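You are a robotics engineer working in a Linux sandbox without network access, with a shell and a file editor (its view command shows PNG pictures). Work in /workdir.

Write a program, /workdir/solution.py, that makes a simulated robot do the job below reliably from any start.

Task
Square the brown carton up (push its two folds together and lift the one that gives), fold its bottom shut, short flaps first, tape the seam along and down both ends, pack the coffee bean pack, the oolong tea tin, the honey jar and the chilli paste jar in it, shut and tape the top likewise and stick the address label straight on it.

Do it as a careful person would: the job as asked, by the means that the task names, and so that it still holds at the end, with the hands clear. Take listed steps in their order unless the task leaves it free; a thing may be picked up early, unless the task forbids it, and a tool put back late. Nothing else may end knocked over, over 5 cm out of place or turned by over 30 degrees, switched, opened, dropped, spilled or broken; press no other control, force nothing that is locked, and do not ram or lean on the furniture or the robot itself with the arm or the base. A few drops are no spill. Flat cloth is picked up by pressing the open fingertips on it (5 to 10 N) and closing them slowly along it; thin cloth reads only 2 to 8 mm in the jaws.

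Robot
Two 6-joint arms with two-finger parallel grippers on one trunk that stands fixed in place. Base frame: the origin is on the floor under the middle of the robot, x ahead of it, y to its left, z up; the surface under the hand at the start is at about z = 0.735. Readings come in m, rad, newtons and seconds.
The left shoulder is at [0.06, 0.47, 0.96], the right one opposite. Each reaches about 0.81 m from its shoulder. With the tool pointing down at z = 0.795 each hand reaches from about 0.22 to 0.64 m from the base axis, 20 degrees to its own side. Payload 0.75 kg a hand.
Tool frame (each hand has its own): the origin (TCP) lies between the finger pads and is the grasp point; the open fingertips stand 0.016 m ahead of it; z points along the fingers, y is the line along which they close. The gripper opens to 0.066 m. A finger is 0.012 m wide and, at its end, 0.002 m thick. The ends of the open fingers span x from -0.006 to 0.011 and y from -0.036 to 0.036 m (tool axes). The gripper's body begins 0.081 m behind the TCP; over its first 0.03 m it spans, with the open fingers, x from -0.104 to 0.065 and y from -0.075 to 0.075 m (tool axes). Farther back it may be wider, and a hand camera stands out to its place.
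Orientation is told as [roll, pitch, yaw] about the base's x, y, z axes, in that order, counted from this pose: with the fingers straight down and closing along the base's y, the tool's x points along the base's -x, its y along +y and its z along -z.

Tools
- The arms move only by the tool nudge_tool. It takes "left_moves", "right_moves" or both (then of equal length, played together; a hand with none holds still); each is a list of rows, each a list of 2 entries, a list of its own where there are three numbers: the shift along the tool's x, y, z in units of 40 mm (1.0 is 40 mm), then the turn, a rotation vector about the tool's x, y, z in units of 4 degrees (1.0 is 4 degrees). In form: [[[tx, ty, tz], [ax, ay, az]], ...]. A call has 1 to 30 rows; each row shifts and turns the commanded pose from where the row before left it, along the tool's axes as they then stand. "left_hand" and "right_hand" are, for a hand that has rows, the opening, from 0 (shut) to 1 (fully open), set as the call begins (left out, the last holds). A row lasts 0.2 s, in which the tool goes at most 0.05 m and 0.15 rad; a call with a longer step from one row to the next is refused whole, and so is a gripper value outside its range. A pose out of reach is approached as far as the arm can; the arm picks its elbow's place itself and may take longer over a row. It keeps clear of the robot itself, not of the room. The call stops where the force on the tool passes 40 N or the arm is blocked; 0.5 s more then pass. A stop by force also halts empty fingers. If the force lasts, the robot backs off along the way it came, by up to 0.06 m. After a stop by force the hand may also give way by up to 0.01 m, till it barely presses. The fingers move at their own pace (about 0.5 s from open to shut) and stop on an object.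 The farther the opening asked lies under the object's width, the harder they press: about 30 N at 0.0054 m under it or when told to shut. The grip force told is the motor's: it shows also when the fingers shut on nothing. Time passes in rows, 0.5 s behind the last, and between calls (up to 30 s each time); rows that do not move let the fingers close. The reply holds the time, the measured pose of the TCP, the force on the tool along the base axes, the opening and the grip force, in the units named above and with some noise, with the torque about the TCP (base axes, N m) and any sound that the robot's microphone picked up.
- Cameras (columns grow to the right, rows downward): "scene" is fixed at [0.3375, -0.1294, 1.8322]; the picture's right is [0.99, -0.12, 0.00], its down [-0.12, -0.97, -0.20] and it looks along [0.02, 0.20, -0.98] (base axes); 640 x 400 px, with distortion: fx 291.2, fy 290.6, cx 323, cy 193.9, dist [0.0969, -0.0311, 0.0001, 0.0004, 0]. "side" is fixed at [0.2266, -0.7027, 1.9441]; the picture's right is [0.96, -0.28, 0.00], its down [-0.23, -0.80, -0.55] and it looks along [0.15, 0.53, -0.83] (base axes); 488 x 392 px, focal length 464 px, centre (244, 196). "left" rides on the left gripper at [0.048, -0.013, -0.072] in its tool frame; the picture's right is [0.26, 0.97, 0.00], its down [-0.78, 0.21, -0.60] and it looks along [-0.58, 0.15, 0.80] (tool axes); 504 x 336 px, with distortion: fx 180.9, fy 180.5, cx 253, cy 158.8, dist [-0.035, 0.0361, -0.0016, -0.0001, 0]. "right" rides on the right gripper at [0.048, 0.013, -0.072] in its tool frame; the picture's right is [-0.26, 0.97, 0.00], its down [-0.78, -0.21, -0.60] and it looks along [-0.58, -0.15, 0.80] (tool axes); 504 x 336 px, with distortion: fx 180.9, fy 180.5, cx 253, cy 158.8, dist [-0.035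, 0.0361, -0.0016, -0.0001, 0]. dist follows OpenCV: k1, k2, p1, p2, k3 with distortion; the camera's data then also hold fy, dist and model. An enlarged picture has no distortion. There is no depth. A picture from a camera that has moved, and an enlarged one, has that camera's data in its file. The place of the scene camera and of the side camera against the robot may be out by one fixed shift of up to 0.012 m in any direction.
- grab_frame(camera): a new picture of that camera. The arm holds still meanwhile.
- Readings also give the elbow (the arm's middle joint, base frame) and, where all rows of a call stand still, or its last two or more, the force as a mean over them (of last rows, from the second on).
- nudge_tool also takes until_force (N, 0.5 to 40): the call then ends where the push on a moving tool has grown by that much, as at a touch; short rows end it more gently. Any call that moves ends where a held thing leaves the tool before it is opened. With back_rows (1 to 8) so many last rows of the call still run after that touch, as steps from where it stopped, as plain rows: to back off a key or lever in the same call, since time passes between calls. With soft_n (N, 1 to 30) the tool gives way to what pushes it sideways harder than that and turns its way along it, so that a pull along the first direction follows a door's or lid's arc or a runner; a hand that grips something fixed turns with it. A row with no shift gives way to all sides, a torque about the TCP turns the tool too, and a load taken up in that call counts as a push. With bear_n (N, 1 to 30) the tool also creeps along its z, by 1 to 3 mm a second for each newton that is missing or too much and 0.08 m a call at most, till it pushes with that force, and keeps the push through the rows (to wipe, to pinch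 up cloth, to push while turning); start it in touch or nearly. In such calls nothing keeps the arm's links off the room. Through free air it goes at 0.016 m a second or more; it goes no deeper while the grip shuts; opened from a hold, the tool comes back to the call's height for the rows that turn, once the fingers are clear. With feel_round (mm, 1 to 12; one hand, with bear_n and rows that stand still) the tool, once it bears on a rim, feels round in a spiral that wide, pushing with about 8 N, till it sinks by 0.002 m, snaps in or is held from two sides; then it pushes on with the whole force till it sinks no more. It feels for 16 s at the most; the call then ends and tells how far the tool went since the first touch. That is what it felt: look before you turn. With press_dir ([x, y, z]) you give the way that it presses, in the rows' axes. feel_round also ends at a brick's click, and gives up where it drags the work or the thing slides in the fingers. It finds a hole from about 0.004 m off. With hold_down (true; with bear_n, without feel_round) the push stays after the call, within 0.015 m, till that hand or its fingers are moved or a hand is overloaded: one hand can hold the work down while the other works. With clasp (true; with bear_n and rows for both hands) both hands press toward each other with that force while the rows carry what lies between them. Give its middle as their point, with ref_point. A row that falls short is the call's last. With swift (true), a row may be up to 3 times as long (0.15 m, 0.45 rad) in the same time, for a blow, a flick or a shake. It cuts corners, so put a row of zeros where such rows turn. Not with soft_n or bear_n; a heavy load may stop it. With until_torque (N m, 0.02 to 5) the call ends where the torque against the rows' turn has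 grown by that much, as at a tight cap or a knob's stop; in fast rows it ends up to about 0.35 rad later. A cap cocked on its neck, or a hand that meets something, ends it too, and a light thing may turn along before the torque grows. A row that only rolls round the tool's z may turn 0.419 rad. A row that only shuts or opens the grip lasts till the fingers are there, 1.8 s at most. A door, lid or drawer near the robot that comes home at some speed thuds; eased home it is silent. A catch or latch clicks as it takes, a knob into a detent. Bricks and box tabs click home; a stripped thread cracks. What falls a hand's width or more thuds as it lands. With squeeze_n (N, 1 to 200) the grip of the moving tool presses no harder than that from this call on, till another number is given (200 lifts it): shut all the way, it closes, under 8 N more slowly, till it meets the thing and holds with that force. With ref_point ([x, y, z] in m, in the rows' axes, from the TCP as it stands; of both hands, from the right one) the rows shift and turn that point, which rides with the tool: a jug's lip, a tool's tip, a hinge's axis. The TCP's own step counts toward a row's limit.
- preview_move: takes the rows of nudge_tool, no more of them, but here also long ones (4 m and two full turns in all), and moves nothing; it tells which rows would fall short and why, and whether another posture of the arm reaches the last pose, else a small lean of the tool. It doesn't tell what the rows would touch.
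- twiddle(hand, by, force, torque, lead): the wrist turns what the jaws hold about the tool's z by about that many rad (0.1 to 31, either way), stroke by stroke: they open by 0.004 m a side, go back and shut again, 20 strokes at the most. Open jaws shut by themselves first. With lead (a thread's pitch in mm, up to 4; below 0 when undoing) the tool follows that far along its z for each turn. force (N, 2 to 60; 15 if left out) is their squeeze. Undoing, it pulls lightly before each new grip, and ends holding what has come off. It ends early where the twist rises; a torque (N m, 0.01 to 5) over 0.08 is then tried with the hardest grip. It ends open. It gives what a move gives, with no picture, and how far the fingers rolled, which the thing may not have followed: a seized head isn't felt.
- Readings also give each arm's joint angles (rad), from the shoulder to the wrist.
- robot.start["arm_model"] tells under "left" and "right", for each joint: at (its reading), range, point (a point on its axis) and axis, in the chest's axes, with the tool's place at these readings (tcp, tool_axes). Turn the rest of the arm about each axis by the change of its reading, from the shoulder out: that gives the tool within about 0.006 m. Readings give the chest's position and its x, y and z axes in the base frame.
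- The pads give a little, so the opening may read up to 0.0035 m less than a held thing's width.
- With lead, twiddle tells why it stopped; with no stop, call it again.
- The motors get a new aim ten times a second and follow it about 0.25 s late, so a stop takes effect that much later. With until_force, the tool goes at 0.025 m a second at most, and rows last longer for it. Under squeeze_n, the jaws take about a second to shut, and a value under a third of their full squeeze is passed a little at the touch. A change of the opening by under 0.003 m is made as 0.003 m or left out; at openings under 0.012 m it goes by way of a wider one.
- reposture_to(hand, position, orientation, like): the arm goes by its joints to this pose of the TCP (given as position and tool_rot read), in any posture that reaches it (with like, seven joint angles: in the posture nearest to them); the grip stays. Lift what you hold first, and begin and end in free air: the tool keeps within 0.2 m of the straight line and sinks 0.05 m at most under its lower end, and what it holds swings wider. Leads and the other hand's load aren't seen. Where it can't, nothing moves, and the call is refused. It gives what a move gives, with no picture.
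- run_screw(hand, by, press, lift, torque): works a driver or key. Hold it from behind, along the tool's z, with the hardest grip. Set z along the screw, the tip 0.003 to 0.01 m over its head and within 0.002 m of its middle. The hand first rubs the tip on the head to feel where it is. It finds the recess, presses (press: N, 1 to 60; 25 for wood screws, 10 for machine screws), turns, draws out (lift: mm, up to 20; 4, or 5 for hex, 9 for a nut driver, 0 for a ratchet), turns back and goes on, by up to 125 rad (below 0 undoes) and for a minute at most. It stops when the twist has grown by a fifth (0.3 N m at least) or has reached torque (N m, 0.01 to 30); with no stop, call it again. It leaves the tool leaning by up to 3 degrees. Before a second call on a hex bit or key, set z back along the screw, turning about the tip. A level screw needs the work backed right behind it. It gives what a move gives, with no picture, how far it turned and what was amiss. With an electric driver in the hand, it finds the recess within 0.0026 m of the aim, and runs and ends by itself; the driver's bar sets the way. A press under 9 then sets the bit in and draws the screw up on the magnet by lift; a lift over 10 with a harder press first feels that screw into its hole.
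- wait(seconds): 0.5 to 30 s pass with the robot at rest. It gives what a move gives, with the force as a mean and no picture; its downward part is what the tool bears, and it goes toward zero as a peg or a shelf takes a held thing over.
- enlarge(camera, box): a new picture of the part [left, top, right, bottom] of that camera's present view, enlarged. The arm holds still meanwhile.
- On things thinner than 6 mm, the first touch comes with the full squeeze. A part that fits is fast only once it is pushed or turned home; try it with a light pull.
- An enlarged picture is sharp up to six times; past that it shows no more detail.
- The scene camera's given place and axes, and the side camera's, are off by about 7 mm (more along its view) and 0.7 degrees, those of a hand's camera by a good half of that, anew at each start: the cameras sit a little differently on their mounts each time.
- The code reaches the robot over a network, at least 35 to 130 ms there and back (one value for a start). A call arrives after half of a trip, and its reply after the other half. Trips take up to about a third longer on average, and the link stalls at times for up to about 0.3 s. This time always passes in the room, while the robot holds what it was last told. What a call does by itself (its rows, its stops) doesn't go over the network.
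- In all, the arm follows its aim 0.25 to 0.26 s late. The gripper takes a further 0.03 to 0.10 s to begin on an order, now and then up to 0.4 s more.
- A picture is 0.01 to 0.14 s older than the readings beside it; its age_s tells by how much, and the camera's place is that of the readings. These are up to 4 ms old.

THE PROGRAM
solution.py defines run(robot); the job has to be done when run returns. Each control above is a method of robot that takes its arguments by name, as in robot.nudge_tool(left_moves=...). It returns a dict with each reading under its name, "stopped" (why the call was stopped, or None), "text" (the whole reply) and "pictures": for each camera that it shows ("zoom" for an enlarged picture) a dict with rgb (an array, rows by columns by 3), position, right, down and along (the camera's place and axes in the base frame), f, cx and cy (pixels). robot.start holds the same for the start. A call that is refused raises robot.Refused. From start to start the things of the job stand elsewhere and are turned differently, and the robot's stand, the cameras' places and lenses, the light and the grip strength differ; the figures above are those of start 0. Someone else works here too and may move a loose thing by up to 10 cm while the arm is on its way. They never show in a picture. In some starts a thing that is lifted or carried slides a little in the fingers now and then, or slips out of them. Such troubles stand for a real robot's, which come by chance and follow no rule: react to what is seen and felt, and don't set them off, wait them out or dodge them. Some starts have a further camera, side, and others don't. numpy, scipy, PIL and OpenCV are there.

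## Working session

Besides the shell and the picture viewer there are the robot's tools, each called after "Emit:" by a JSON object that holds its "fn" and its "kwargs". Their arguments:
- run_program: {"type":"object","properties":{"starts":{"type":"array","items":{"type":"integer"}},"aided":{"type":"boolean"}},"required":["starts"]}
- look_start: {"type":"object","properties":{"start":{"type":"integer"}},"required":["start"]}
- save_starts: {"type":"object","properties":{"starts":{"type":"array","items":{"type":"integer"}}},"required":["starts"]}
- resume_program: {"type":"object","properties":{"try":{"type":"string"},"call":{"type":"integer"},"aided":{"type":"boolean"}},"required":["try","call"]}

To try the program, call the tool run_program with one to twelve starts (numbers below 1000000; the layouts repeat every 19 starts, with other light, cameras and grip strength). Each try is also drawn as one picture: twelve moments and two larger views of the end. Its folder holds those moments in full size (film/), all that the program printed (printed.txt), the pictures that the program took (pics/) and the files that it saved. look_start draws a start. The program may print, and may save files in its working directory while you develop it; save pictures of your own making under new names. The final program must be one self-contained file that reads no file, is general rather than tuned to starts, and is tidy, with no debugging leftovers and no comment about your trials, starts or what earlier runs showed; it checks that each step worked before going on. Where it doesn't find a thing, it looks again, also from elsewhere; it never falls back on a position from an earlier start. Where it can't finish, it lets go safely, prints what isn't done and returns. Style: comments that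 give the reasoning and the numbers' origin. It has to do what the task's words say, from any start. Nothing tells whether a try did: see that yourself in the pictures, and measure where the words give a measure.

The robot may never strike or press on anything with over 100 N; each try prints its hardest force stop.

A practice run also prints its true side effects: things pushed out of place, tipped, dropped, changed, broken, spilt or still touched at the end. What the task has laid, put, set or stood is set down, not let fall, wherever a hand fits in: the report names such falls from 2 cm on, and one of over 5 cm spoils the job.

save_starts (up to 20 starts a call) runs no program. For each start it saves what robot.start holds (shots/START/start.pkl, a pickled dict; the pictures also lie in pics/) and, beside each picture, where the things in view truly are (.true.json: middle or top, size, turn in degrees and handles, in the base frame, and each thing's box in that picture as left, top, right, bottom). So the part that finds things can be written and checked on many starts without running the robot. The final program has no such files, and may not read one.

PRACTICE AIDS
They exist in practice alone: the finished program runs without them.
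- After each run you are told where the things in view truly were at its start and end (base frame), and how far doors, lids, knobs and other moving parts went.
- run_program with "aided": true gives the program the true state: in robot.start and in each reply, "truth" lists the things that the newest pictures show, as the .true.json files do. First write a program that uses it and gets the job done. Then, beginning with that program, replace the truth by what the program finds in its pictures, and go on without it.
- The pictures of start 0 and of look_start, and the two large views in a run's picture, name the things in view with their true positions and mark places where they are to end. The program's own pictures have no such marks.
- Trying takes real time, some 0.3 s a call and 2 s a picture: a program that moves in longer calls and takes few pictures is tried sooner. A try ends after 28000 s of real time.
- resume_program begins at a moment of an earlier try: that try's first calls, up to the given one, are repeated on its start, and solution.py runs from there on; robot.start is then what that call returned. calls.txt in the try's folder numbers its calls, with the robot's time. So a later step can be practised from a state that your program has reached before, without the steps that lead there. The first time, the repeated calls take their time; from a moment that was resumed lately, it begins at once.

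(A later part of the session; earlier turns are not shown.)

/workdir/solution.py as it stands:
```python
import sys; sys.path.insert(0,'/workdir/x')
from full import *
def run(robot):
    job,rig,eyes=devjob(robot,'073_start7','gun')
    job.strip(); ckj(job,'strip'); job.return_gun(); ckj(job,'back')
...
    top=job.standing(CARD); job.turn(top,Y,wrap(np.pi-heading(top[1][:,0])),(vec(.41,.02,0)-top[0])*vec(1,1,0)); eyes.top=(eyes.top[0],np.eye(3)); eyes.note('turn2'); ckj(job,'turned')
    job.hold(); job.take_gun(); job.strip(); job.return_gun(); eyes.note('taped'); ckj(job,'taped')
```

```bash
cd /workdir; cat src/d_steps.py; cat build.py dry L
```

```text
# --------------------------------------------------------------------- steps

POINT = vec(0, 0, TIP)
LONG, WIDE, CARD, FLAP = 0.1118, 0.0768, 0.0035, 0.076
SIDE = {"left": 1, "right": -1}
ROLLS = ((1, 1), (-1, -1), (1, -1), (-1, 1))
ROLLER, ROLLER_RADIUS = vec(0.1055, -0.0612, 0), 0.012
GUN_GRASP = vec(-0.073, -0.026, 0.004), rot_z(np.pi) @ DOWN
GUN_BALLS = np.array([[0.027 * np.cos(a), 0.027 * np.sin(a), 0, 0.027] for a in np.arange(8) * np.pi / 4]
                     + [[u, -0.026, 0, 0.022] for u in (-0.11, -0.145, -0.175)]
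                     + [[0.07, -0.035, 0, 0.025], [0.1, -0.055, 0, 0.022]])


def aimed(head, dip, roll):
    return axes_zx(rot_z(head * DEG) @ rot_y(dip * DEG) @ X, roll * Z)


def tip_at(frame, axes, at):
    return compose(frame, posed(axes, POINT, at))


def hinge(out):
    return out * vec(WIDE, LONG, 0) - Z * 0.005 * abs(out[1])


def on_flap(out, angle, r, off=0.005):
    c, s = np.cos(angle * DEG), np.sin(angle * DEG)
    return hinge(out) + (Z * c - out * s) * r + (Z * s + out * c) * off


def with_flap(out, angle, pose):
    turn = rot(np.cross(out, Z) * angle * DEG)
    return hinge(out) + turn @ (pose[0] - hinge(out)), turn @ pose[1]


def drawn_back(pose, distance):
    return shifted(pose, -pose[1][:, 2] * distance)


def flap_push(top, out, head, along, roll, angles, steepest=50):
    return [tip_at(top, aimed(head, np.clip(28 + a / 4, 28, steepest), roll),
                   on_flap(out, a, 0.06 - 0.008 * np.clip(a / 90, 0, 1)) + along) for a in angles]


class Job:
    def __init__(self, rig, eyes):
        self.rig, self.eyes = rig, eyes

    def standing(self, flaps=FLAP):
        top = self.eyes.standing()
        high = top[0][2] + flaps
        self.rig.room.put("carton", vec(*top[0][:2], (high + TABLE) / 2), top[1], vec(0.08, 0.115, (high - TABLE) / 2))
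        return top

    def begin(self, options, routes_of, what, opening, skip=("carton",)):
        option, routes = self.rig.enter(options, routes_of, what, skip, opening)
        self.rig.settle(*routes, rounds=3)
        return option, routes

    def play(self, routes, first, last=None, **how):
        return self.rig.move({hand: route[first:last] for hand, route in routes.items()}, **how)

    def fold_short(self, start=-25):
        top = self.standing()

        def routes_of(rolls):
            return {hand: flap_push(top, Y * side, -90 * side, 0, roll, (start, 0, 30, 60, 90, 105, 70, 25), 45)
                    for (hand, side), roll in zip(SIDE.items(), rolls)}

        _, routes = self.begin(ROLLS, routes_of, "fold the short flaps", 0)
        self.play(routes, 1, 6, step=0.01)
        self.eyes.note("short")  # DEV
        self.play(routes, 6, step=0.015)

    def fold_long(self):
        rig, top = self.rig, self.standing()

        def fork(angle, roll):
            return posed(aimed(90, 45, roll), POINT, on_flap(-Y, angle, 0.035, 0.006) + X * WIDE)

        def routes_of(rolls):
            left = [tip_at(top, aimed(-90, 45, rolls[0]), on_flap(Y, a, 0.05, 0.006) - X * 0.03) for a in (-10, 36, 66, 93)]
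            right = [shifted(fork(-10, rolls[1]), -Y * 0.03)] + [fork(a, rolls[1]) for a in (30, 60, 87)]
            return {"left": left, "right": [compose(top, p) for p in right + [with_flap(X, 40, right[-1])]]}

        rolls, routes = self.begin(ROLLS, routes_of, "take the far flap", 0.025)
        rig.grip({"left": 0}, rows=1)
        self.play(routes, 1, 4, step=0.008)
        rig.settle(*HANDS, rounds=2)
        self.eyes.note("forked")  # DEV
        rig.grip({"right": 0})

        def turned(*angles):
            return [compose(top, with_flap(X, a, fork(87, rolls[1]))) for a in angles]

        rig.move({"right": turned(10, 20, 30, 41)}, step=0.005, turn=0.06)
        self.eyes.note("forty")  # DEV
        rig.move({"left": shifted(rig.goal("left"), top[1] @ vec(-0.01, 0.08, 0.05))}, step=0.015)
        self.eyes.note("left off")  # DEV

        def near(option):
            return {"left": flap_push(top, -X, option[0], -Y * 0.055, option[1], (-25, 0, 25, 50, 70, 90))}

        _, routes = self.begin([(head, roll) for head in (-50, -60, -40) for roll in (-1, 1)], near, "fold the near flap", 0,
                               ("carton", "right"))
        self.play(routes, 1, 4, step=0.008)
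        self.eyes.note("near 50")  # DEV
        self.play(routes, 4, step=0.008)
        rig.move({"left": shifted(rig.goal("left"), -Z * 0.02)}, step=0.008)
        self.eyes.note("near shut")  # DEV
        rig.move({"right": turned(25, 10)}, step=0.008)
        rig.grip({"right": 0.022}, rows=2)
        rig.move({"right": drawn_back(rig.goal("right"), 0.09)}, step=0.012)
        self.eyes.note("right out")  # DEV

        def far(option):
            return {"right": flap_push(top, X, option[0], -Y * 0.088, option[1], (-22, 0, 25, 50, 70, 90, 100))}

        _, pushed = self.begin([(head, roll) for head in (110, 100, 90, 80) for roll in (-1, 1)], far, "fold the far flap", 0,
                               ("carton", "left"))
        self.play(pushed, 1, step=0.008)
        self.eyes.note("far shut")  # DEV
        rig.move({"left": routes["left"][:2:-1], "right": pushed["right"][5:2:-1]}, step=0.012)
        rig.move({hand: shifted(rig.goal(hand), Z * 0.05 + Y * side * 0.05) for hand, side in SIDE.items()})

    def hold(self):
        top = self.standing(0.05)

        def routes_of(option):
            on = tip_at(top, aimed(-90, *option), vec(0, 0.072, CARD))
            return {"left": [shifted(on, Z * 0.075), shifted(on, -Z * 0.018)]}

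        _, routes = self.begin([(dip, roll) for dip in (55, 48) for roll in (1, -1)], routes_of, "hold the flaps", MAX_OPENING)
        self.play(routes, 1, step=0.008)

    def take_gun(self):
        rig = self.rig
        self.gun_place = self.eyes.gun_on_table()
        at = compose(self.gun_place, GUN_GRASP)
        self.begin([0], lambda _: {"right": [shifted(at, Z * 0.07), at]}, "take the gun", 0.045, ("gun",))
        rig.move({"right": at}, step=0.012)
        rig.settle("right")
        rig.grip({"right": 0}, rows=5)
        rig.move({"right": [shifted(at, Z * 0.04), shifted(at, Z * 0.16)]}, step=0.015)
        del rig.room.boxes["gun"]
        self.feel_gun()

    def feel_gun(self):
        self.grasp = self.eyes.gun_in_hand()
        self.rig.arms["right"].load = balls_at(invert(self.grasp), GUN_BALLS)

    def return_gun(self):
        rig = self.rig

        def down():
            return compose(self.gun_place, self.grasp)

        self.begin([0], lambda _: {"right": [shifted(down(), Z * 0.09)] * 2}, "put the gun back", None, ())
        self.feel_gun()
        rig.move({"right": shifted(down(), Z * 0.02)}, step=0.015)
        rig.settle("right", rounds=2)
        rig.move({"right": shifted(down(), -Z * 0.008)}, step=0.005)
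        self.eyes.note("gun down")  # DEV
        rig.grip({"right": 0.045})
        rig.arms["right"].load = NO_BALLS
        rig.move({"right": shifted(rig.goal("right"), Z * 0.1)})
        self.eyes.gun_on_table()

    def strip(self):
        rig, top = self.rig, self.standing(CARD)
        wall = -(LONG + CARD / 2 + ROLLER_RADIUS)

        def gun(s, z, lean):
            u = -Z * np.cos(lean * DEG) - Y * np.sin(lean * DEG)
            return compose(top, compose(posed(np.c_[u, np.cross(u, X), -X], ROLLER, vec(0, s, z + CARD)), self.grasp))

        def route(lean):
            return {"right": [gun(wall - 0.025, 0.03, lean), gun(wall - 0.02, -0.035, lean), gun(wall, 0, lean),
                              gun(-0.1, 0.03, -5), gun(0.02, 0.012, -10)]}

        lean, _ = self.begin((-56, -50), route, "tape", None, ("carton", "table", "left"))
        self.feel_gun()
        rig.move({"right": gun(wall - 0.01, -0.035, lean)}, step=0.012)
        rig.settle("right", rounds=2)
        self.eyes.note("at wall")  # DEV
        rig.move({"right": gun(wall + 0.014, -0.035, lean)}, step=0.005)
        self.eyes.note("on wall")  # DEV
        rig.move({"right": gun(wall + 0.014, 0.003, lean)}, step=0.005)
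        self.eyes.note("wall up")  # DEV
        rig.move({"right": [gun(wall - 0.006, 0.0, lean), gun(wall - 0.004, 0.03, lean), gun(-0.104, 0.028, -5)]}, step=0.01, turn=0.1)
        self.feel_gun()
        rig.move({"right": gun(-0.104, 0.022, -5)})
        rig.settle("right", rounds=2)
        self.eyes.note("over top")  # DEV
        rig.move({"right": gun(-0.104, ROLLER_RADIUS - 0.018, -5)}, step=0.005)
        self.eyes.note("on top")  # DEV
        rig.move({"right": gun(0.025, ROLLER_RADIUS - 0.018, -10)}, step=0.006)
        self.eyes.note("rolled")  # DEV
        rig.move({"right": [gun(0.01, 0.04, -15), gun(-0.1, 0.1, -30)]}, step=0.012)
        self.eyes.note("lifted")  # DEV
        rig.move({"left": shifted(rig.goal("left"), Z * 0.09 + Y * 0.03)}, step=0.015)

    def turn(self, top, pair, angle, shift=vec(0, 0, 0)):
        """One stroke: two fingertips on opposite walls turn the carton by `angle`."""
        rig = self.rig
        half = pair @ vec(WIDE, LONG, 0) + CARD / 2
        offset = np.cross(Z, pair) * np.sign(angle) * (0.06 if pair[0] else 0.045)
        sense = np.sign((rot_z(angle / 2) @ top[1] @ (pair * half + offset))[1])

        def tips(t, gap, up, dip, rolls):
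            axes = rot_z(angle * t) @ top[1]
            reach = half + gap + 0.005 + 0.007 * abs((axes @ pair)[0])
            return {hand: posed(aimed(-90 * side, dip, roll), POINT,
                                top[0] + shift * t + axes @ (pair * reach + offset) * side * sense + Z * up)
                    for (hand, side), roll in zip(SIDE.items(), rolls)}

        def routes_of(option):
            stops = [(0, 0.012, 0.04), (0, 0.012, -0.018)] + [(t, 0, -0.018) for t in np.linspace(0, 1, 9)]
            poses = [tips(*stop, *option) for stop in stops + [(1, 0.012, -0.018), (1, 0.015, 0.04)]]
            return {hand: [p[hand] for p in poses] for hand in HANDS}

        _, routes = self.begin([(dip, rolls) for dip in (55, 45, 36) for rolls in ROLLS], routes_of, "turn the carton", 0)
        self.play(routes, 1, 3, step=0.015)
        self.play(routes, 3, step=0.012)
#!/usr/bin/env python3
"""build.py            -> final solution.py (no DEV lines)
   build.py exp.py     -> x/full.py (sources+devtools) and solution.py = experiment importing it"""
import sys,glob,re
src=''.join(open(f).read() for f in sorted(glob.glob('/workdir/src/*.py')))
open('/workdir/x/full.py','w').write(src+'\n'+open('/workdir/x/devtools.py').read())
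if len(sys.argv)>1:
    if sys.argv[1]!='-': open('/workdir/solution.py','w').write("import sys; sys.path.insert(0,'/workdir/x')\nfrom full import *\n"+open(sys.argv[1]).read())
else:
    open('/workdir/solution.py','w').write(''.join(l for l in src.splitlines(True) if not l.rstrip().endswith('# DEV')))
#!/bin/bash
# dry START : kinematic dry run of solution.py
mkdir -p /tmp/dry; cd /tmp/dry; rm -f *; DRY=1 python3 -c "
import runpy,sys; sys.path.insert(0,'/workdir/x'); import full
f=full.Fake($1); runpy.run_path('/workdir/solution.py')['run'](f); print('dry ok, rows',f.rows)" 2>&1 | tail -${2:-4}
#!/bin/bash
# L [cols] [width] : show log of the newest run and montage its snaps to v/m.png
d=${D:-$(ls -d /workdir/runs/* | tail -1)}; echo $d; grep -E "${G:-.}" $d/log.txt | tail -${N:-60} | cut -c1-${C:-210}; tail -4 $d/printed.txt | cut -c1-300
rm -f /workdir/v/m.png; ls $d/s[0-9]*.png >/dev/null 2>&1 && python3 /workdir/mont.py /workdir/v/m.png ${1:-3} ${2:-480} $d/s[0-9]*.png
```

```bash
cd /workdir; cat x/devtools.py; cat e1.py; grep -n -B6 -m1 'stops so far' runs/074_start7/log.txt | cut -c1-300
```

```text
# appended after the sources in dev builds
import pickle,json,os,time,sys
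np.set_printoptions(precision=4,suppress=True,linewidth=190)
_LOG=None
QUIET=[False]
def P(*a):
    global _LOG
    if _LOG is None: _LOG=open('log.txt','a')
    print(*a,file=_LOG,flush=True)
def log_move(rig,hands):
    r=rig.reading
    extra=[l for l in r['text'].split('\n') if not l.startswith(('time','left_','right_','chest','left joints','right joints')) and l]
    if QUIET[0] and not extra: return
    for h in hands:
        (p,R),(gp,gR)=rig.pose(h),rig.goal(h)
        P(f"#{rig.robot.n} t={r['time']} {h[0]} {np.round(gp,3)} e{np.round((p-gp)*1000).astype(int)} r{np.round(rotvec(R@gR.T)/DEG,1)} F{rig.force(h)} w{r[h+'_width']} {r[h+'_finger_force']} q{np.round(rig.joints(h),2)}")
    if extra: P('   !!',extra)
FRAME=[.6,.0105,-.002]
def mine(t):
    t=dict(t); R=rot_z(FRAME[0]*DEG); f=lambda p:[round(float(v),4) for v in R@vec(*p)+vec(FRAME[1],FRAME[2],0)]
    for k in('centre','pivot','top'):
        if k in t: t[k]=f(t[k])
    if 'handles' in t: t['handles']=[f(p) for p in t['handles']]
    if 'yaw' in t: t['yaw']=round(t['yaw']+FRAME[0],1)
    return t
class Counted:
    def __init__(s,robot,n=0): s._r=robot; s.n=n; s.start=robot.start; s.Refused=robot.Refused; s.truth={}; s._t(robot.start)
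    def _t(s,r):
        if r.get('truth'): s.truth={t['name'].replace('brown carton ',''):mine(t) for t in r['truth']}
    def __getattr__(s,k):
        f=getattr(s._r,k)
        def g(**kw):
            r=f(**kw); s.n+=1; s._t(r); return r
        return g
def ck(rig,name,**extra):
    rb=rig.robot; rig.robot=None
    pickle.dump((rig,rb.n,extra),open(f'ck_{name}.pkl','wb')); rig.robot=rb; P('CK',name,rb.n)
def resume(robot,run,name):
    rig,n,extra=pickle.load(open(f'/workdir/runs/{run}/ck_{name}.pkl','rb'))
    rig.robot=Counted(robot,n); Fake.rig=rig; return rig,extra
_shot=[0]
def snap(rig,P0=None,half=.2,cam='scene',name='',show=True):
    if not hasattr(rig,'cam0'): rig.cam0={}
    if cam not in HANDS and cam not in rig.cam0:
        v=rig.robot.start['pictures'].get(cam) or rig.robot.grab_frame(camera=cam)['pictures'][cam]
        rig.cam0[cam]={a:(b if a!='rgb' else b.shape) for a,b in v.items()}
    if cam in HANDS: z=rig.robot.grab_frame(camera=cam)['pictures'][cam]
    else:
        p=rig.cam0[cam]; d=P0-p['position']; H,W=p['rgb'][:2]
        u,v=p['cx']+p['f']*(d@p['right'])/(d@p['along']),p['cy']+p['f']*(d@p['down'])/(d@p['along']); r=half*p['f']/(d@p['along']); rw=r*W/H
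        z=rig.robot.enlarge(camera=cam,box=[int(max(0,u-rw)),int(max(0,v-r)),int(min(W,u+rw)),int(min(H,v+r))])['pictures']['zoom']
    f=f's{_shot[0]:02d}_{name}'; _shot[0]+=1
    cv2.imwrite(f+'.png',z['rgb'][:,:,::-1]); json.dump({k:(v.tolist() if hasattr(v,'tolist') else v) for k,v in z.items() if k!='rgb'},open(f+'.json','w'))
    if show: angles(rig,f)
    return z
def angles(rig,tag=''):
    T=rig.robot.truth
    P('   ANG',tag,' '.join(f"{''.join(w[0] for w in n.split())}={t['now']:.0f}" for n,t in sorted(T.items()) if 'now' in t),[(t['centre'],t['yaw'],t['tilt']) for n,t in T.items() if n in('brown carton','red tape gun')])
def wall(rig):
    T=rig.robot.truth
    for n in ('left wall','right wall'):
        if n in T: return T[n]['now']
    return 180-T['back wall']['now'] if 'back wall' in T else None
def boxpose(rig):
    "true centre and axes (a along seam to the right wall, c front->back wall, b toward top flaps) from visible parts"
    T=rig.robot.truth
    loc={'brown carton':(0,0,-.0768),'back wall':(0,0,.0768),'left wall':(-.1118,0,0),'right wall':(.1118,0,0)}
    for e,s in(('bottom',-1),('top',1)):
        for n,p in(('front',(0,s*.051,-.0768)),('back',(0,s*.051,.0768)),('left',(-.1118,s*.046,0)),('right',(.1118,s*.046,0))): loc[f'{n} {e} flap']=p
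    A=np.array([loc[n] for n in loc if n in T]);B=np.array([T[n]['pivot' if 'flap' in n else 'centre'] for n in loc if n in T])
    if len(A)<3: return None
    R=Rotation.align_vectors(B-B.mean(0),A-A.mean(0))[0].as_matrix()
    return B.mean(0)-R@A.mean(0),R
def pb(rig,tag=''):
    b=boxpose(rig)
    if b: P('   BOX',tag,np.round(b[0],4),'a',np.round(b[1][:,0],3),'b',np.round(b[1][:,1],3))
def devrig(robot,start):
    rig=Rig(Counted(robot)); x=pickle.load(open(f'/workdir/x/off{start}.pkl','rb'))
    rig.arms['left'].offset,rig.arms['left'].mount,rig.arms['right'].offset,rig.arms['right'].mount=x[6:12],x[12:18],x[18:24],x[24:30]
    rig.scene_error=x[:6]
    return rig
class Fake:
    "kinematic stand-in for dry runs of experiments"
    Refused=type('Refused',(Exception,),{})
    def __init__(s,start):
        s.start=pickle.load(open(f'/workdir/shots/{start}/start.pkl','rb')); tr={}
        import glob
        for f in glob.glob(f'/workdir/shots/{start}/pics/*.true.json'):
            d=json.load(open(f))
            for t in (d if isinstance(d,list) else d.get('things',d)): tr[t['name']]=t
        s.start['truth']=list(tr.values()); s.r=dict(s.start); s.r['text']=''; s.r['stopped']=None; s.rig=None; s.rows=0
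    def _go(s,**kw):
        r=dict(s.r)
        for h in HANDS: r[h+'_joint angles']=np.insert(Fake.rig.arms[h].goal,2,0); r[h+'_position']=forward(h,Fake.rig.arms[h].goal)[0]
        s.rows+=max(len(kw.get('left_moves',[])),len(kw.get('right_moves',[])))
        for k in ('left_moves','right_moves'):
            for a,b in kw.get(k,[]):
                if norm(a)*.04>.05 or norm(b)*4*DEG>.15: print('ROW TOO LONG',k,a,b)
        return r
    nudge_tool=reposture_to=wait=_go
    def grab_frame(s,camera): return dict(pictures={camera:s.start['pictures'].get(camera,s.start['pictures']['scene'])})
    def enlarge(s,camera,box): return dict(pictures={'zoom':s.start['pictures']['scene']})
_init=Rig.__init__
def _init2(s,*a): _init(s,*a); Fake.rig=s
Rig.__init__=_init2
_track=Arm.track
def _track2(s,poses,start):
    out=_track(s,poses,start)
    if out is None and os.environ.get('DRY') and sys._getframe(1).f_code.co_name=='move':
        for i,p in enumerate(poses):
            q=s.solve(p,start)
            if q is None or slack(q)<.04 or np.abs(q-start).max()>.7: print('TRACK FAIL',s.hand,i,len(poses),p[0],'z',p[1][:,2],'q',q,'from',start); break
            start=q
    return out
Arm.track=_track2
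def log_choice(what,best): P('   CHOICE',what,round(best[0],2),best[1] and best[1][0])
def devcard(rig,fx): R=rot_y(27*DEG); rig.room.put('card',vec(fx+.2,.1,TABLE)+R@vec(.05,0,.15),R,vec(.05,.4,.15))
def devroom(rig,start):
    "room from the true start state"
    import glob
    tr={}
    for f in glob.glob(f'/workdir/shots/{start}/pics/*.true.json'):
        d=json.load(open(f))
        for t in (d if isinstance(d,list) else d.get('things',d)): tr[t['name']]=mine(t)
    tr.update({n:t for n,t in rig.robot.truth.items() if 'size' in t})
    rig.room=Room()
    for n,t in tr.items():
        if 'size' in t and 'centre' in t and 'carton' not in n and 'address' not in n: rig.room.put(n,vec(*t['centre']),rot_z(t['yaw']*DEG),vec(*t['size'])/2)
    devcard(rig,tr['label feeder']['centre'][0])
    for a in rig.arms.values():
        if not hasattr(a,'load'): a.load=NO_BALLS
    return tr
ROL=vec(.1055,-.0612,0)
def gunpose(rig,grasp,hand='right'):
    "grasp (tool in gun frame) refitted from the truth"
    g=rig.robot.truth.get('red tape gun')
    if not g or os.environ.get('DRY'): return grasp
    tool=rig.pose(hand)
    def mk(x): return grasp[0]+vec(x[0],0,x[1]),rot_y(x[2])@grasp[1]@rot(vec(x[3],0,x[4]))
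    def res(x):
        G=compose(tool,invert(mk(x)))
        return np.r_[place(G,vec(-.036,-.0095,0))-g['centre'],place(G,vec(-.128,-.026,0))-g['handles'][0],x[:2]*.2,x[3:]*.01]
    f=least_squares(res,np.zeros(5)); out=mk(f.x); z=out[1][:,2]
    P('   GUN phi',round(np.arctan2(z[0],-z[2])/DEG,1),'at',out[0],'wobble',np.round(f.x[3:]/DEG,1),'res',np.round(f.fun[:6]*1000),'tilt',g['tilt'])
    return out
class Taper:
    "dev helper for tape experiments"
    def __init__(s,rig,ex): s.rig=rig; s.top=ex['top']; s.t=ex['t']; s.n=np.cross(Z,s.t); s.grasp=ex['grasp']; s.G=ex.get('G')
    def gp(s,x,z,lean,y=0):
        u=-Z*np.cos(lean*DEG)-s.t*np.sin(lean*DEG)
        return compose(posed(np.c_[u,np.cross(s.n,u),s.n],ROL,s.top+s.t*x+Z*z+s.n*y),s.grasp)
    def show(s,tag,refit=False):
        rig=s.rig; angles(rig,tag); g=gunpose(rig,s.grasp); d=place(compose(rig.pose('right'),invert(g)),ROL)-s.top
        if refit: z=g[1][:,2]; s.grasp=(g[0],rot_y(-np.arctan2(z[0],-z[2]))@(DOWN if g[1][0,0]<0 else rot_z(np.pi)@DOWN))
        s.d=np.array([d@s.t,d@s.n,d[2]])
        P('      roller',np.round(np.array([d@s.t,d@s.n,d[2]])*1000),rig.force('left'),rig.force('right'),[np.round((rig.pose(h)[0]-rig.goal(h)[0])*1000) for h in HANDS])
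    def ck(s,name): ck(s.rig,name,top=s.top,t=s.t,grasp=s.grasp,G=s.G)
def peek(rig,hand,target,dirs,dist=(.16,.2,.25),skip=()):
    "puts the hand camera so that it looks at target from one of dirs"
    al=unit(vec(-.58,.15*(1 if hand=='left' else -1),.8)); cam=vec(.048,-.013*(1 if hand=='left' else -1),-.072)
    def pose(o):
        d,D,roll,tilt=o; d=unit(d); R=axes_zx(-d,Z)@rot_z(roll*DEG)@rot_y(tilt*DEG)
        return {hand:[posed(R,cam,target+d*D)]*2}
    rig.enter([(d,D,roll,tilt) for d in dirs for D in dist for tilt in (36,50,65,20) for roll in (180,0,90,-90,135,-135,45,-45)],pose,'peek',skip=skip)
    return snap(rig,cam=hand,show=False)
DRY=bool(os.environ.get('DRY'))
class TruthEyes:
    "stand-in for vision, from the truth"
    def __init__(s,rig,top): s.rig=rig; s.top=top; s.grasp=GUN_GRASP; s.cam='side'; s.gun=None; s.half=.22
    def look(s,half=None): snap(s.rig,s.top[0]-Z*.03,half or s.half,s.cam,show=False)
    def standing(s):
        if not DRY:
            snap(s.rig,s.top[0],.3,show=False); B=boxpose(s.rig); t=B[1][:,0]*vec(1,1,0); t=unit(t)*np.sign(t@s.top[1][:,1])
            s.top=(B[0]+Z*.051,np.c_[np.cross(t,Z),t,Z])
        P('   TOP',s.top[0],round(heading(s.top[1][:,0])/DEG,1)); return s.top
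    def gun_on_table(s):
        if not DRY or s.gun is None:
            snap(s.rig,vec(.42,-.2,.76),.25,show=False); g=s.g=s.rig.robot.truth.get('red tape gun',s.g); R=rot_z(g['yaw']*DEG); s.gun=(vec(*g['centre'])-R@vec(-.036,-.0095,0),R); P('   GUNAT',g['centre'],g['yaw'],g['tilt'])
        s.rig.room.put('gun',place(s.gun,vec(-.036,-.0095,0)),s.gun[1],vec(.155,.063,.029)); s.grasp=GUN_GRASP; return s.gun
    def gun_in_hand(s):
        if DRY: s.grasp=(GUN_GRASP[0],rot_y(-22*DEG)@GUN_GRASP[1]); return s.grasp
        snap(s.rig,cam='right',show=False); s.grasp=gunpose(s.rig,s.grasp); return s.grasp
    def note(s,tag):
        rig=s.rig
        if DRY: return
        s.look(); T=rig.robot.truth; B=boxpose(rig)
        t=f"   > {tag}: "+' '.join(f"{''.join(w[0] for w in n.split())}={t['now']:.0f}" for n,t in sorted(T.items()) if 'now' in t and (abs(t['now'])>3 or 'bottom' in n) and n not in('right wall','back wall'))
        if B: t+=f" box {np.round(B[0],3)} {heading(B[1][:,0])/DEG:.0f} tilt {np.arccos(min(1,abs(B[1][2,1])))/DEG:.0f}"
        if len(rig.arms['right'].load) and 'red tape gun' in T:
            d=s.top[1].T@(place(compose(rig.pose('right'),invert(gunpose(rig,s.grasp))),ROL)-s.top[0]); t+=f" roller {np.round((d-Z*CARD)*1000)}"
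        P(t,*[np.round((rig.pose(h)[0]-rig.goal(h)[0])*1000) for h in HANDS],[rig.width(h) for h in HANDS])
def devjob(robot,run,name,top=None):
    rig,ex=resume(robot,run,name); QUIET[0]=True
    if 'eyes' in ex: eyes=TruthEyes(rig,None); eyes.__dict__.update(ex['eyes']); job=Job(rig,eyes); job.__dict__.update(ex['job'])
    else:
        tr=devroom(rig,7); rig.room.boxes.pop('red tape gun'); eyes=TruthEyes(rig,top); eyes.g=tr['red tape gun']; job=Job(rig,eyes); eyes.gun_on_table()
    devcard(rig,.43); return job,rig,eyes
def ckj(job,name): ck(job.rig,name,eyes={k:v for k,v in job.eyes.__dict__.items() if k!='rig'},job={k:v for k,v in job.__dict__.items() if k not in('rig','eyes')})
_merit=Rig.merit
def _merit2(s,hand,route,skip=(),opening=None):
    m,tr=_merit(s,hand,route,skip,opening)
    if os.environ.get('WHY') and m<1:
        if tr is None:
            bad=[i for i,p in enumerate(route) if not postures(hand,p)]; P('     why',hand,'no track; unreachable',bad,[round(max(map(slack,postures(hand,p)),default=-9),2) for p in route])
        else:
            B=np.array([s.arms[hand].balls(q,s.width(hand) if opening is None else opening) for q in tr]); g={n:round(float(s.room.gaps(B,[k for k in s.room.boxes if k!=n]).min()),3) for n in s.room.boxes if n not in skip}
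            P('     why',hand,round(m,2),'slack',round(min(map(slack,tr)),2),np.round(min(tr,key=slack),2),{n:v for n,v in g.items() if v<.015})
    return m,tr
Rig.merit=_merit2
def run(robot):
    job,rig,eyes=devjob(robot,'073_start7','gun')
    job.strip(); ckj(job,'strip'); job.return_gun(); ckj(job,'back')
    top=job.standing(CARD); job.turn(top,X,100*DEG,(vec(.41,.02,0)-top[0])*vec(1,1,0)); eyes.note('turn1')
    if DRY: eyes.top=(vec(.41,.02,.912),rot_z(100*DEG))
    else: eyes.top=(eyes.top[0],rot_z(100*DEG)@eyes.top[1])
    top=job.standing(CARD); job.turn(top,Y,wrap(np.pi-heading(top[1][:,0])),(vec(.41,.02,0)-top[0])*vec(1,1,0)); eyes.top=(eyes.top[0],np.eye(3)); eyes.note('turn2'); ckj(job,'turned')
    job.hold(); job.take_gun(); job.strip(); job.return_gun(); eyes.note('taped'); ckj(job,'taped')
34-   refused [ 0.849  -0.1569  1.8653  2.0093 -0.461  -1.3913] [ 0.9202 -0.1207  1.9556 -0.578   1.1802 -2.1714]
35-   refused [ 0.849  -0.1569  1.8653  2.0093 -0.461  -1.3913] [ 0.8846 -0.1388  1.9104  0.7157  0.3596 -1.7813]
36-   refused [ 0.849  -0.1569  1.8653  2.0093 -0.461  -1.3913] [ 0.8633 -0.1496  1.8833  1.4919 -0.1328 -1.5473]
37-   refused [ 0.8633 -0.1496  1.8833  1.4919 -0.1328 -1.5473] [ 0.8846 -0.1388  1.9104  0.7157  0.3596 -1.7813]
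38-   GUN phi 55.8 at [-0.0801 -0.026  -0.0013] wobble [ 3.1 -2.9] res [-1. -0.  0.  1.  0. -0.] tilt 26
39-#184 t=244.2 r [ 0.389 -0.213  0.755] e[ 1  7 14] r[-1.2 -0.8  2. ] F[0.2 1.  3.9] w0.0218 28.2 q[ 1.03  0.63  2.23 -1.99  0.93 -0.53]
40:   !! ['stops so far: 1, the hardest at 44 N', 'stopped in row 6 (right hand): the force on the tool passed its limit at 44 N (the readings are from after the stop); the commanded pose is now the measured one']
```

```bash
cd /workdir; cat x/e_square2.py x/e_overbend.py x/e_t1.py x/e_clasp.py x/e_short.py
```

```text
import full
def run(robot):
    rig=devrig(robot,7); full.log_move=lambda *a:None
    c=rig.robot.truth['brown carton'];e1=rot_z(c['yaw']*DEG)@X; e2=np.cross(Z,e1); O=vec(*c['centre'][:2],TABLE)-e1*.11
    M=O+e1*.2+Z*.1+e2*.03
    CL=vec(-.005,.033,TIP); CR=vec(0,-.033,TIP)
    COR=np.array([[x,y,TIP] for x in(-.006,.007) for y in(-.035,-.033,.033,.035)])
    def RR(p,t,pitch=0):
        return posed(rot(e1*pitch*DEG)@axes_zx(-Z*np.cos(t*DEG)-e1*np.sin(t*DEG),-e2),CR,p)
    def RL(p,t=28,psi=45,lean=0):
        n=rot_z(-psi*DEG)@e1
        R=rot(-e2*lean*DEG)@axes_zy(-Z*np.cos(t*DEG)+n*np.sin(t*DEG),-n)
        return posed(R,CL,p-Z*((COR-CL)@R[2]).min())
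    def tips():
        a=place(rig.pose('left'),CL)-O;b=place(rig.pose('right'),CR)-O
        return np.round([a@e1*1e3,a[2]*1e3,b@e1*1e3,b[2]*1e3],1),rig.force('left'),rig.force('right')
    def show(tag):
        T=rig.robot.truth;c=T['brown carton'];P('  ',tag,*tips(),T['left wall']['now'],c['foot_top_z'],c['centre'],c['yaw'],c['tilt'],rig.reading['stopped'])
        return T['left wall']['now']
    for h,p in (('left',RL(O-e1*.012+Z*.1)),('right',RR(O+e1*.38+Z*.1,15))):
        rig.swing(h,rig.arms[h].solve(p,rig.arms[h].goal)); rig.settle(h)
    rig.move({'left':RL(O-e1*.008+Z*.015),'right':RR(O+e1*.376+Z*.015,15)}); rig.settle(*HANDS)
    rig.move({'left':RL(O-e1*.006-Z*.002),'right':RR(O+e1*.375-Z*.002,15)},step=.005); show('touch')
    z0=place(rig.pose('right'),CR)[2]-TABLE; zl=place(rig.pose('left'),CL)[2]-TABLE
    rig.move({'left':RL(O-e1*.004+Z*(zl+.001)),'right':RR(O+e1*.373+Z*(z0+.0082),15)},step=.005); rig.settle('right',point=CR,within=vec(.002,.0015,.0007),rounds=8)
    show('down')
    def at(th,s,dx,dl,dr,lz,tl=(),tr=(15,)):
        return RL(O+e2*dx+e1*(s+dl)+Z*lz,*tl),RR(O+e2*dx+e1*(s+.22)+Z*.0035+(e1*np.cos(th*DEG)+Z*np.sin(th*DEG))*(.15-dr),*tr)
    lz=zl+.001
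    rig.move({'left':at(2,.003,0,.008,0,lz)[0]},step=.004); show('push')
    for a in ((2,.003,0,.012,.008,lz),(7,.003,0,.013,.012,lz),(12,0.003,0,.012,.013,lz),(20,0.003,0,.009,.011,.003),(30,.02,.01,.006,.008,.004,(28,65,5)),(45,.05,.025,.004,.007,.004,(22,85,18),(15,5)),(60,.08,.045,.002,.006,.004,(10,90,28),(15,12)),(75,.1,.045,0,.005,.004,(0,90,35),(15,20)),(84,.1,.045,-.001,.004,.004,(0,90,40),(12,25))):
        l,r=at(*a); rig.move({'left':l,'right':r},step=.006); th=show(a[:2])
        if a[0]==20 and th<8 and not os.environ.get('DRY'): return
    snap(rig,M,cam='side'); ck(rig,'open',O=O,e1=e1)
    l,r=at(86,.1,.045,-.001,.003,.004,(0,90,40),(3,25)); rig.move({'right':r},step=.004,turn=.04); show('press')
    rig.move({'left':[shifted(l,-e1*.02),shifted(l,-e1*.04+Z*.15)]},step=.015); show('left away')
    snap(rig,M,cam='side'); ck(rig,'held',O=O,e1=e1)
    for n,t in rig.robot.truth.items():
        if 'now' in t: P(n,t)
import full
def run(robot):
    rig,ex=resume(robot,'023_start7','held'); full.log_move=lambda *a:None
    O,e1=ex['O'],ex['e1']; e2=np.cross(Z,e1); CR=vec(0,-.033,TIP); M=vec(.4,.05,.85)
    def RR(p,t,pitch=0): return posed(rot(e1*pitch*DEG)@axes_zx(-Z*np.cos(t*DEG)-e1*np.sin(t*DEG),-e2),CR,p)
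    def at(th,dr,t=3): return RR(O+e2*.045+e1*.32+Z*.0035+(e1*np.cos(th*DEG)+Z*np.sin(th*DEG))*(.15-dr),t,25)
    def show(tag):
        P('  ',tag,np.round(place(rig.pose('right'),CR),3),rig.force('right'),wall(rig),rig.robot.truth.get('right wall',{}).get('pivot'),rig.reading['stopped'])
    rig.move({'left':shifted(rig.goal('left'),Y*.12+Z*.08)})
    for th in (95,105,115,125,133,137):
        rig.move({'right':at(th,.002)},step=.006); show(th)
    snap(rig,M,cam='side')
    for th,dr in ((125,.002),(110,.001),(100,0),(92,-.002),(88,-.006)):
        rig.move({'right':at(th,dr)},step=.006); show(th)
    rig.move({'right':shifted(rig.goal('right'),Z*.03)},step=.006); show('off')
    rig.move({'right':shifted(rig.goal('right'),Z*.08-Y*.08)}); snap(rig,M,cam='side'); ck(rig,'square')
import full
SIDES=(('left',-1),('right',1))
def pin(s,g,back=0,e=-1,c=.022,k=1):
    z=-e*Y*np.cos(g*DEG)-Z*np.sin(g*DEG)
    return vec(s*.1118,e*.097,c)-z*back,axes_zy(z,-k*X)
def run(robot):
    rig,ex=resume(robot,'027_start7','square'); devroom(rig,7)
    C=vec(.4035,.013,.8135); e1=rot_z(-89*DEG)@X; R0=np.c_[e1,np.cross(Z,e1),Z]
    rig.room.put('carton',C,R0,vec(.12,.127,.079))
    def box(a,at,R=R0): return at,rot(-R[:,0]*a*DEG)@R
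    def route(g,back,*w,**k): return {h:[compose(b,pin(s,g,back,**k)) for b in w] for h,s in SIDES}
    E=vec(.32,.013,.862)
    path=[box(*k) for k in((0,C),(0,C+Z*.04),(15,C+Z*.08),(30,C+Z*.1),(45,C+Z*.1-X*.02),(60,C+Z*.1-X*.045),(75,C+Z*.09-X*.065),(90,E+Z*.015))]
    rig.enter([0],lambda o:{h:route(27,.07,path[0])[h]+route(27,0,*path)[h] for h in HANDS},'pinch',skip=('carton','platform'),opening=.035); rig.settle(*HANDS); pb(rig,'entered')
    rig.move(route(27,0,path[0]),step=.012); rig.settle(*HANDS); rig.grip({h:0 for h in HANDS}); pb(rig,'pinched')
    rig.move(route(27,0,*path[1:]),step=.015,turn=.08); pb(rig,'air')
    if not os.environ.get('DRY') and boxpose(rig)[0][2]<.86: return
    rig.move(route(27,0,box(90,E)),step=.005); pb(rig,'down')
    rig.grip({h:.025 for h in HANDS}); rig.move(route(0,0,box(90,E),c=0)); rig.move(route(-20,0,box(90,E),c=0)); rig.settle(*HANDS); pb(rig,'regrip'); angles(rig)
    rig.grip({h:0 for h in HANDS})
    E2=vec(.45,.05,.862); R1=np.c_[-Y,X,Z]
    rig.move(route(-20,0,box(90,E+Z*.012),box(90,E2+Z*.012,R1),c=0),step=.015); rig.settle(*HANDS); rig.move(route(-20,0,box(90,E2,R1),c=0),step=.005)
    pb(rig,'there'); snap(rig,E2,cam='side')
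    B=box(90,E2,R1); ck(rig,'there',B=B)
    # fold pinched short flaps outwards, to find the range
    def fold(s,a,g=-20):
        H=vec(s*.11,-.046,0); R=rot_z(-s*a*DEG); p,A=pin(s,g,c=0)
        return compose(B,(H+R@(p-H),R@A))
    for a in (-30,-55): rig.move({h:[fold(s,a+20),fold(s,a+10),fold(s,a)] for h,s in SIDES},step=.008); angles(rig,a); P(rig.force('left'),rig.force('right'))
    rig.move({h:[fold(s,-45),fold(s,-35)] for h,s in SIDES},step=.008); rig.grip({h:.06 for h in HANDS}); angles(rig,'open'); snap(rig,E2,cam='side')
import full
def run(robot):
    rig,ex=resume(robot,'027_start7','square')
    C=vec(.4035,.013,.8135); e1=rot_z(-89*DEG)@X; R0=np.c_[e1,np.cross(Z,e1),Z]
    def clasp(s,gap,al=30,d0=-55,off=vec(0,-.005,.012),k=1):
        d=vec(0,np.sin(d0*DEG),np.cos(d0*DEG)); z=-s*X*np.cos(al*DEG)-d*np.sin(al*DEG)
        return posed(axes_zx(z,k*(s*X-d)),vec(0,0,TIP),X*s*(.1135+.0065*np.sin(al*DEG)+gap)+off)
    KC={}
    def box(a,at): return at,rot(-e1*a*DEG)@R0
    def route(gap,*w): return {h:[compose(box(*k),clasp(s,gap,k=KC[s])) for k in w] for h,s in(('left',-1),('right',1))}
    E=vec(.42,.02,.862)
    path=[(0,C),(0,C+Z*.03),(15,C+Z*.07),(30,C+Z*.09),(45,E+Z*.045),(60,E+Z*.045),(75,E+Z*.035),(90,E+Z*.015)]
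    for h,s in(('left',-1),('right',1)):
        o=[[compose(box(*p),clasp(s,0,k=k)) for p in path] for k in(1,-1)]
        KC[s]=1 if enter(rig,h,*o,up=Z*.12+e1*s*.02) is o[0] else -1
    rig.move(route(.012,(0,C)),opening={h:.06 for h in HANDS}); rig.settle(*HANDS)
    full.log_move=lambda *a:None
    def show(tag): pb(rig,tag); P('       ',wall(rig),*[(np.round((rig.pose(h)[0]-rig.goal(h)[0])*1e3),rig.force(h)) for h in HANDS])
    rig.move(route(-.012,(0,C)),step=.005); show('clasp')
    for k in ((0,C+Z*.01),(0,C+Z*.03),(7,C+Z*.05),(15,C+Z*.07),(22,C+Z*.08),(30,C+Z*.09),(38,E+Z*.045)):
        rig.move(route(-.012,k),step=.012,turn=.07); show(k[0])
    rig.move(route(-.012,*path[4:5]),step=.012,turn=.07); snap(rig,C,cam='side'); pb(rig)
    if not os.environ.get('DRY') and boxpose(rig)[0][2]<.86: return
    rig.move(route(-.012,*path[5:]),step=.012,turn=.07); snap(rig,C,cam='side'); pb(rig)
    rig.move(route(-.012,(90,E-Z*.002)),step=.004); rig.move(route(.015,(90,E)),step=.006)
    snap(rig,C,cam='side'); pb(rig); ck(rig,'up')
    full.log_move=lambda *a:None
    K={}
    def push(s,a,r=.055,al=60):
        hinge=E+e1*s*.11+Z*.046; u=Z*np.cos(a*DEG)-e1*s*np.sin(a*DEG); n=Z*np.sin(a*DEG)+e1*s*np.cos(a*DEG)
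        z=-s*e1*np.cos(al*DEG)-Z*np.sin(al*DEG)
        return posed(axes_zx(z,K.get(s,1)*(s*e1-Z)),vec(0,0,TIP),hinge+u*r+n*.007)
    def both(*w): return {h:[push(s,*k) for k in w] for h,s in(('left',-1),('right',1))}
    for h,s in(('left',-1),('right',1)):
        o=[]
        for k in(1,-1): K[s]=k; o.append(both((-20,.06,45),(90,.055,55),(137,.04,78))[h])
        K[s]=1 if enter(rig,h,*o,up=Z*.06+e1*s*.03,leave=Z*.1+e1*s*.05) is o[0] else -1
    rig.move(both((-20,.06,45)),opening={h:.0 for h in HANDS}); rig.settle(*HANDS)
    rig.move(both((0,.055,45),(30,.055,45),(60,.055,50),(90,.055,55)),step=.008); snap(rig,C,cam='side')
    rig.move(both((60,.055,50),(30,.055,45)),step=.008); snap(rig,C,cam='side')
    rig.move(both((60,.055,50),(90,.055,60),(110,.05,70)),step=.008); snap(rig,C,cam='side')
    rig.move(both((125,.045,75),(137,.04,78)),step=.006); snap(rig,C,cam='side')
    rig.move(both((110,.05,70),(90,.055,60),(50,.06,50)),step=.008); snap(rig,C,cam='side'); pb(rig); ck(rig,'short')
import full
SIDES=(('left',-1),('right',1))
def run(robot):
    rig,ex=resume(robot,'037_start7','there'); QUIET[0]=True; devroom(rig,7)
    E=vec(.439,.047,.862); e1=-Y
    rig.grip({h:.02 for h in HANDS}); rig.move({h:shifted(rig.goal(h),Z*.06) for h in HANDS})
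    rig.room.put('carton',E,np.eye(3),vec(.08,.115,.127))
    def push(s,a,r=.055,al=60):
        hinge=E+e1*s*.11+Z*.046; u=Z*np.cos(a*DEG)-e1*s*np.sin(a*DEG); n=Z*np.sin(a*DEG)+e1*s*np.cos(a*DEG)
        z=-s*e1*np.cos(al*DEG)-Z*np.sin(al*DEG)
        return posed(axes_zx(z,-(s*e1-Z)),vec(0,0,TIP),hinge+u*r+n*.007)
    def both(*w): return {h:[push(s,*k) for k in w] for h,s in SIDES}
    rig.enter([0],lambda o:both((-25,.06,45),(90,.055,55),(137,.04,78)),'fold',skip=('carton',),opening=0); rig.settle(*HANDS)
    def show(t): angles(rig,t); P('      ',rig.force('left'),rig.force('right'))
    rig.move(both((0,.055,45),(30,.055,45),(60,.055,50),(90,.055,55)),step=.008); show(90)
    rig.move(both((60,.055,50),(30,.055,45)),step=.008); snap(rig,E,cam='side')
    rig.move(both((60,.055,50),(90,.055,60),(110,.05,70)),step=.008); show(110)
    rig.move(both((125,.045,75)),step=.006); show(125); rig.move(both((137,.04,78)),step=.006); show(137); snap(rig,E,cam='side')
    rig.move(both((110,.05,70),(90,.055,60),(50,.06,50)),step=.008); snap(rig,E,cam='side'); pb(rig); ck(rig,'short')
```

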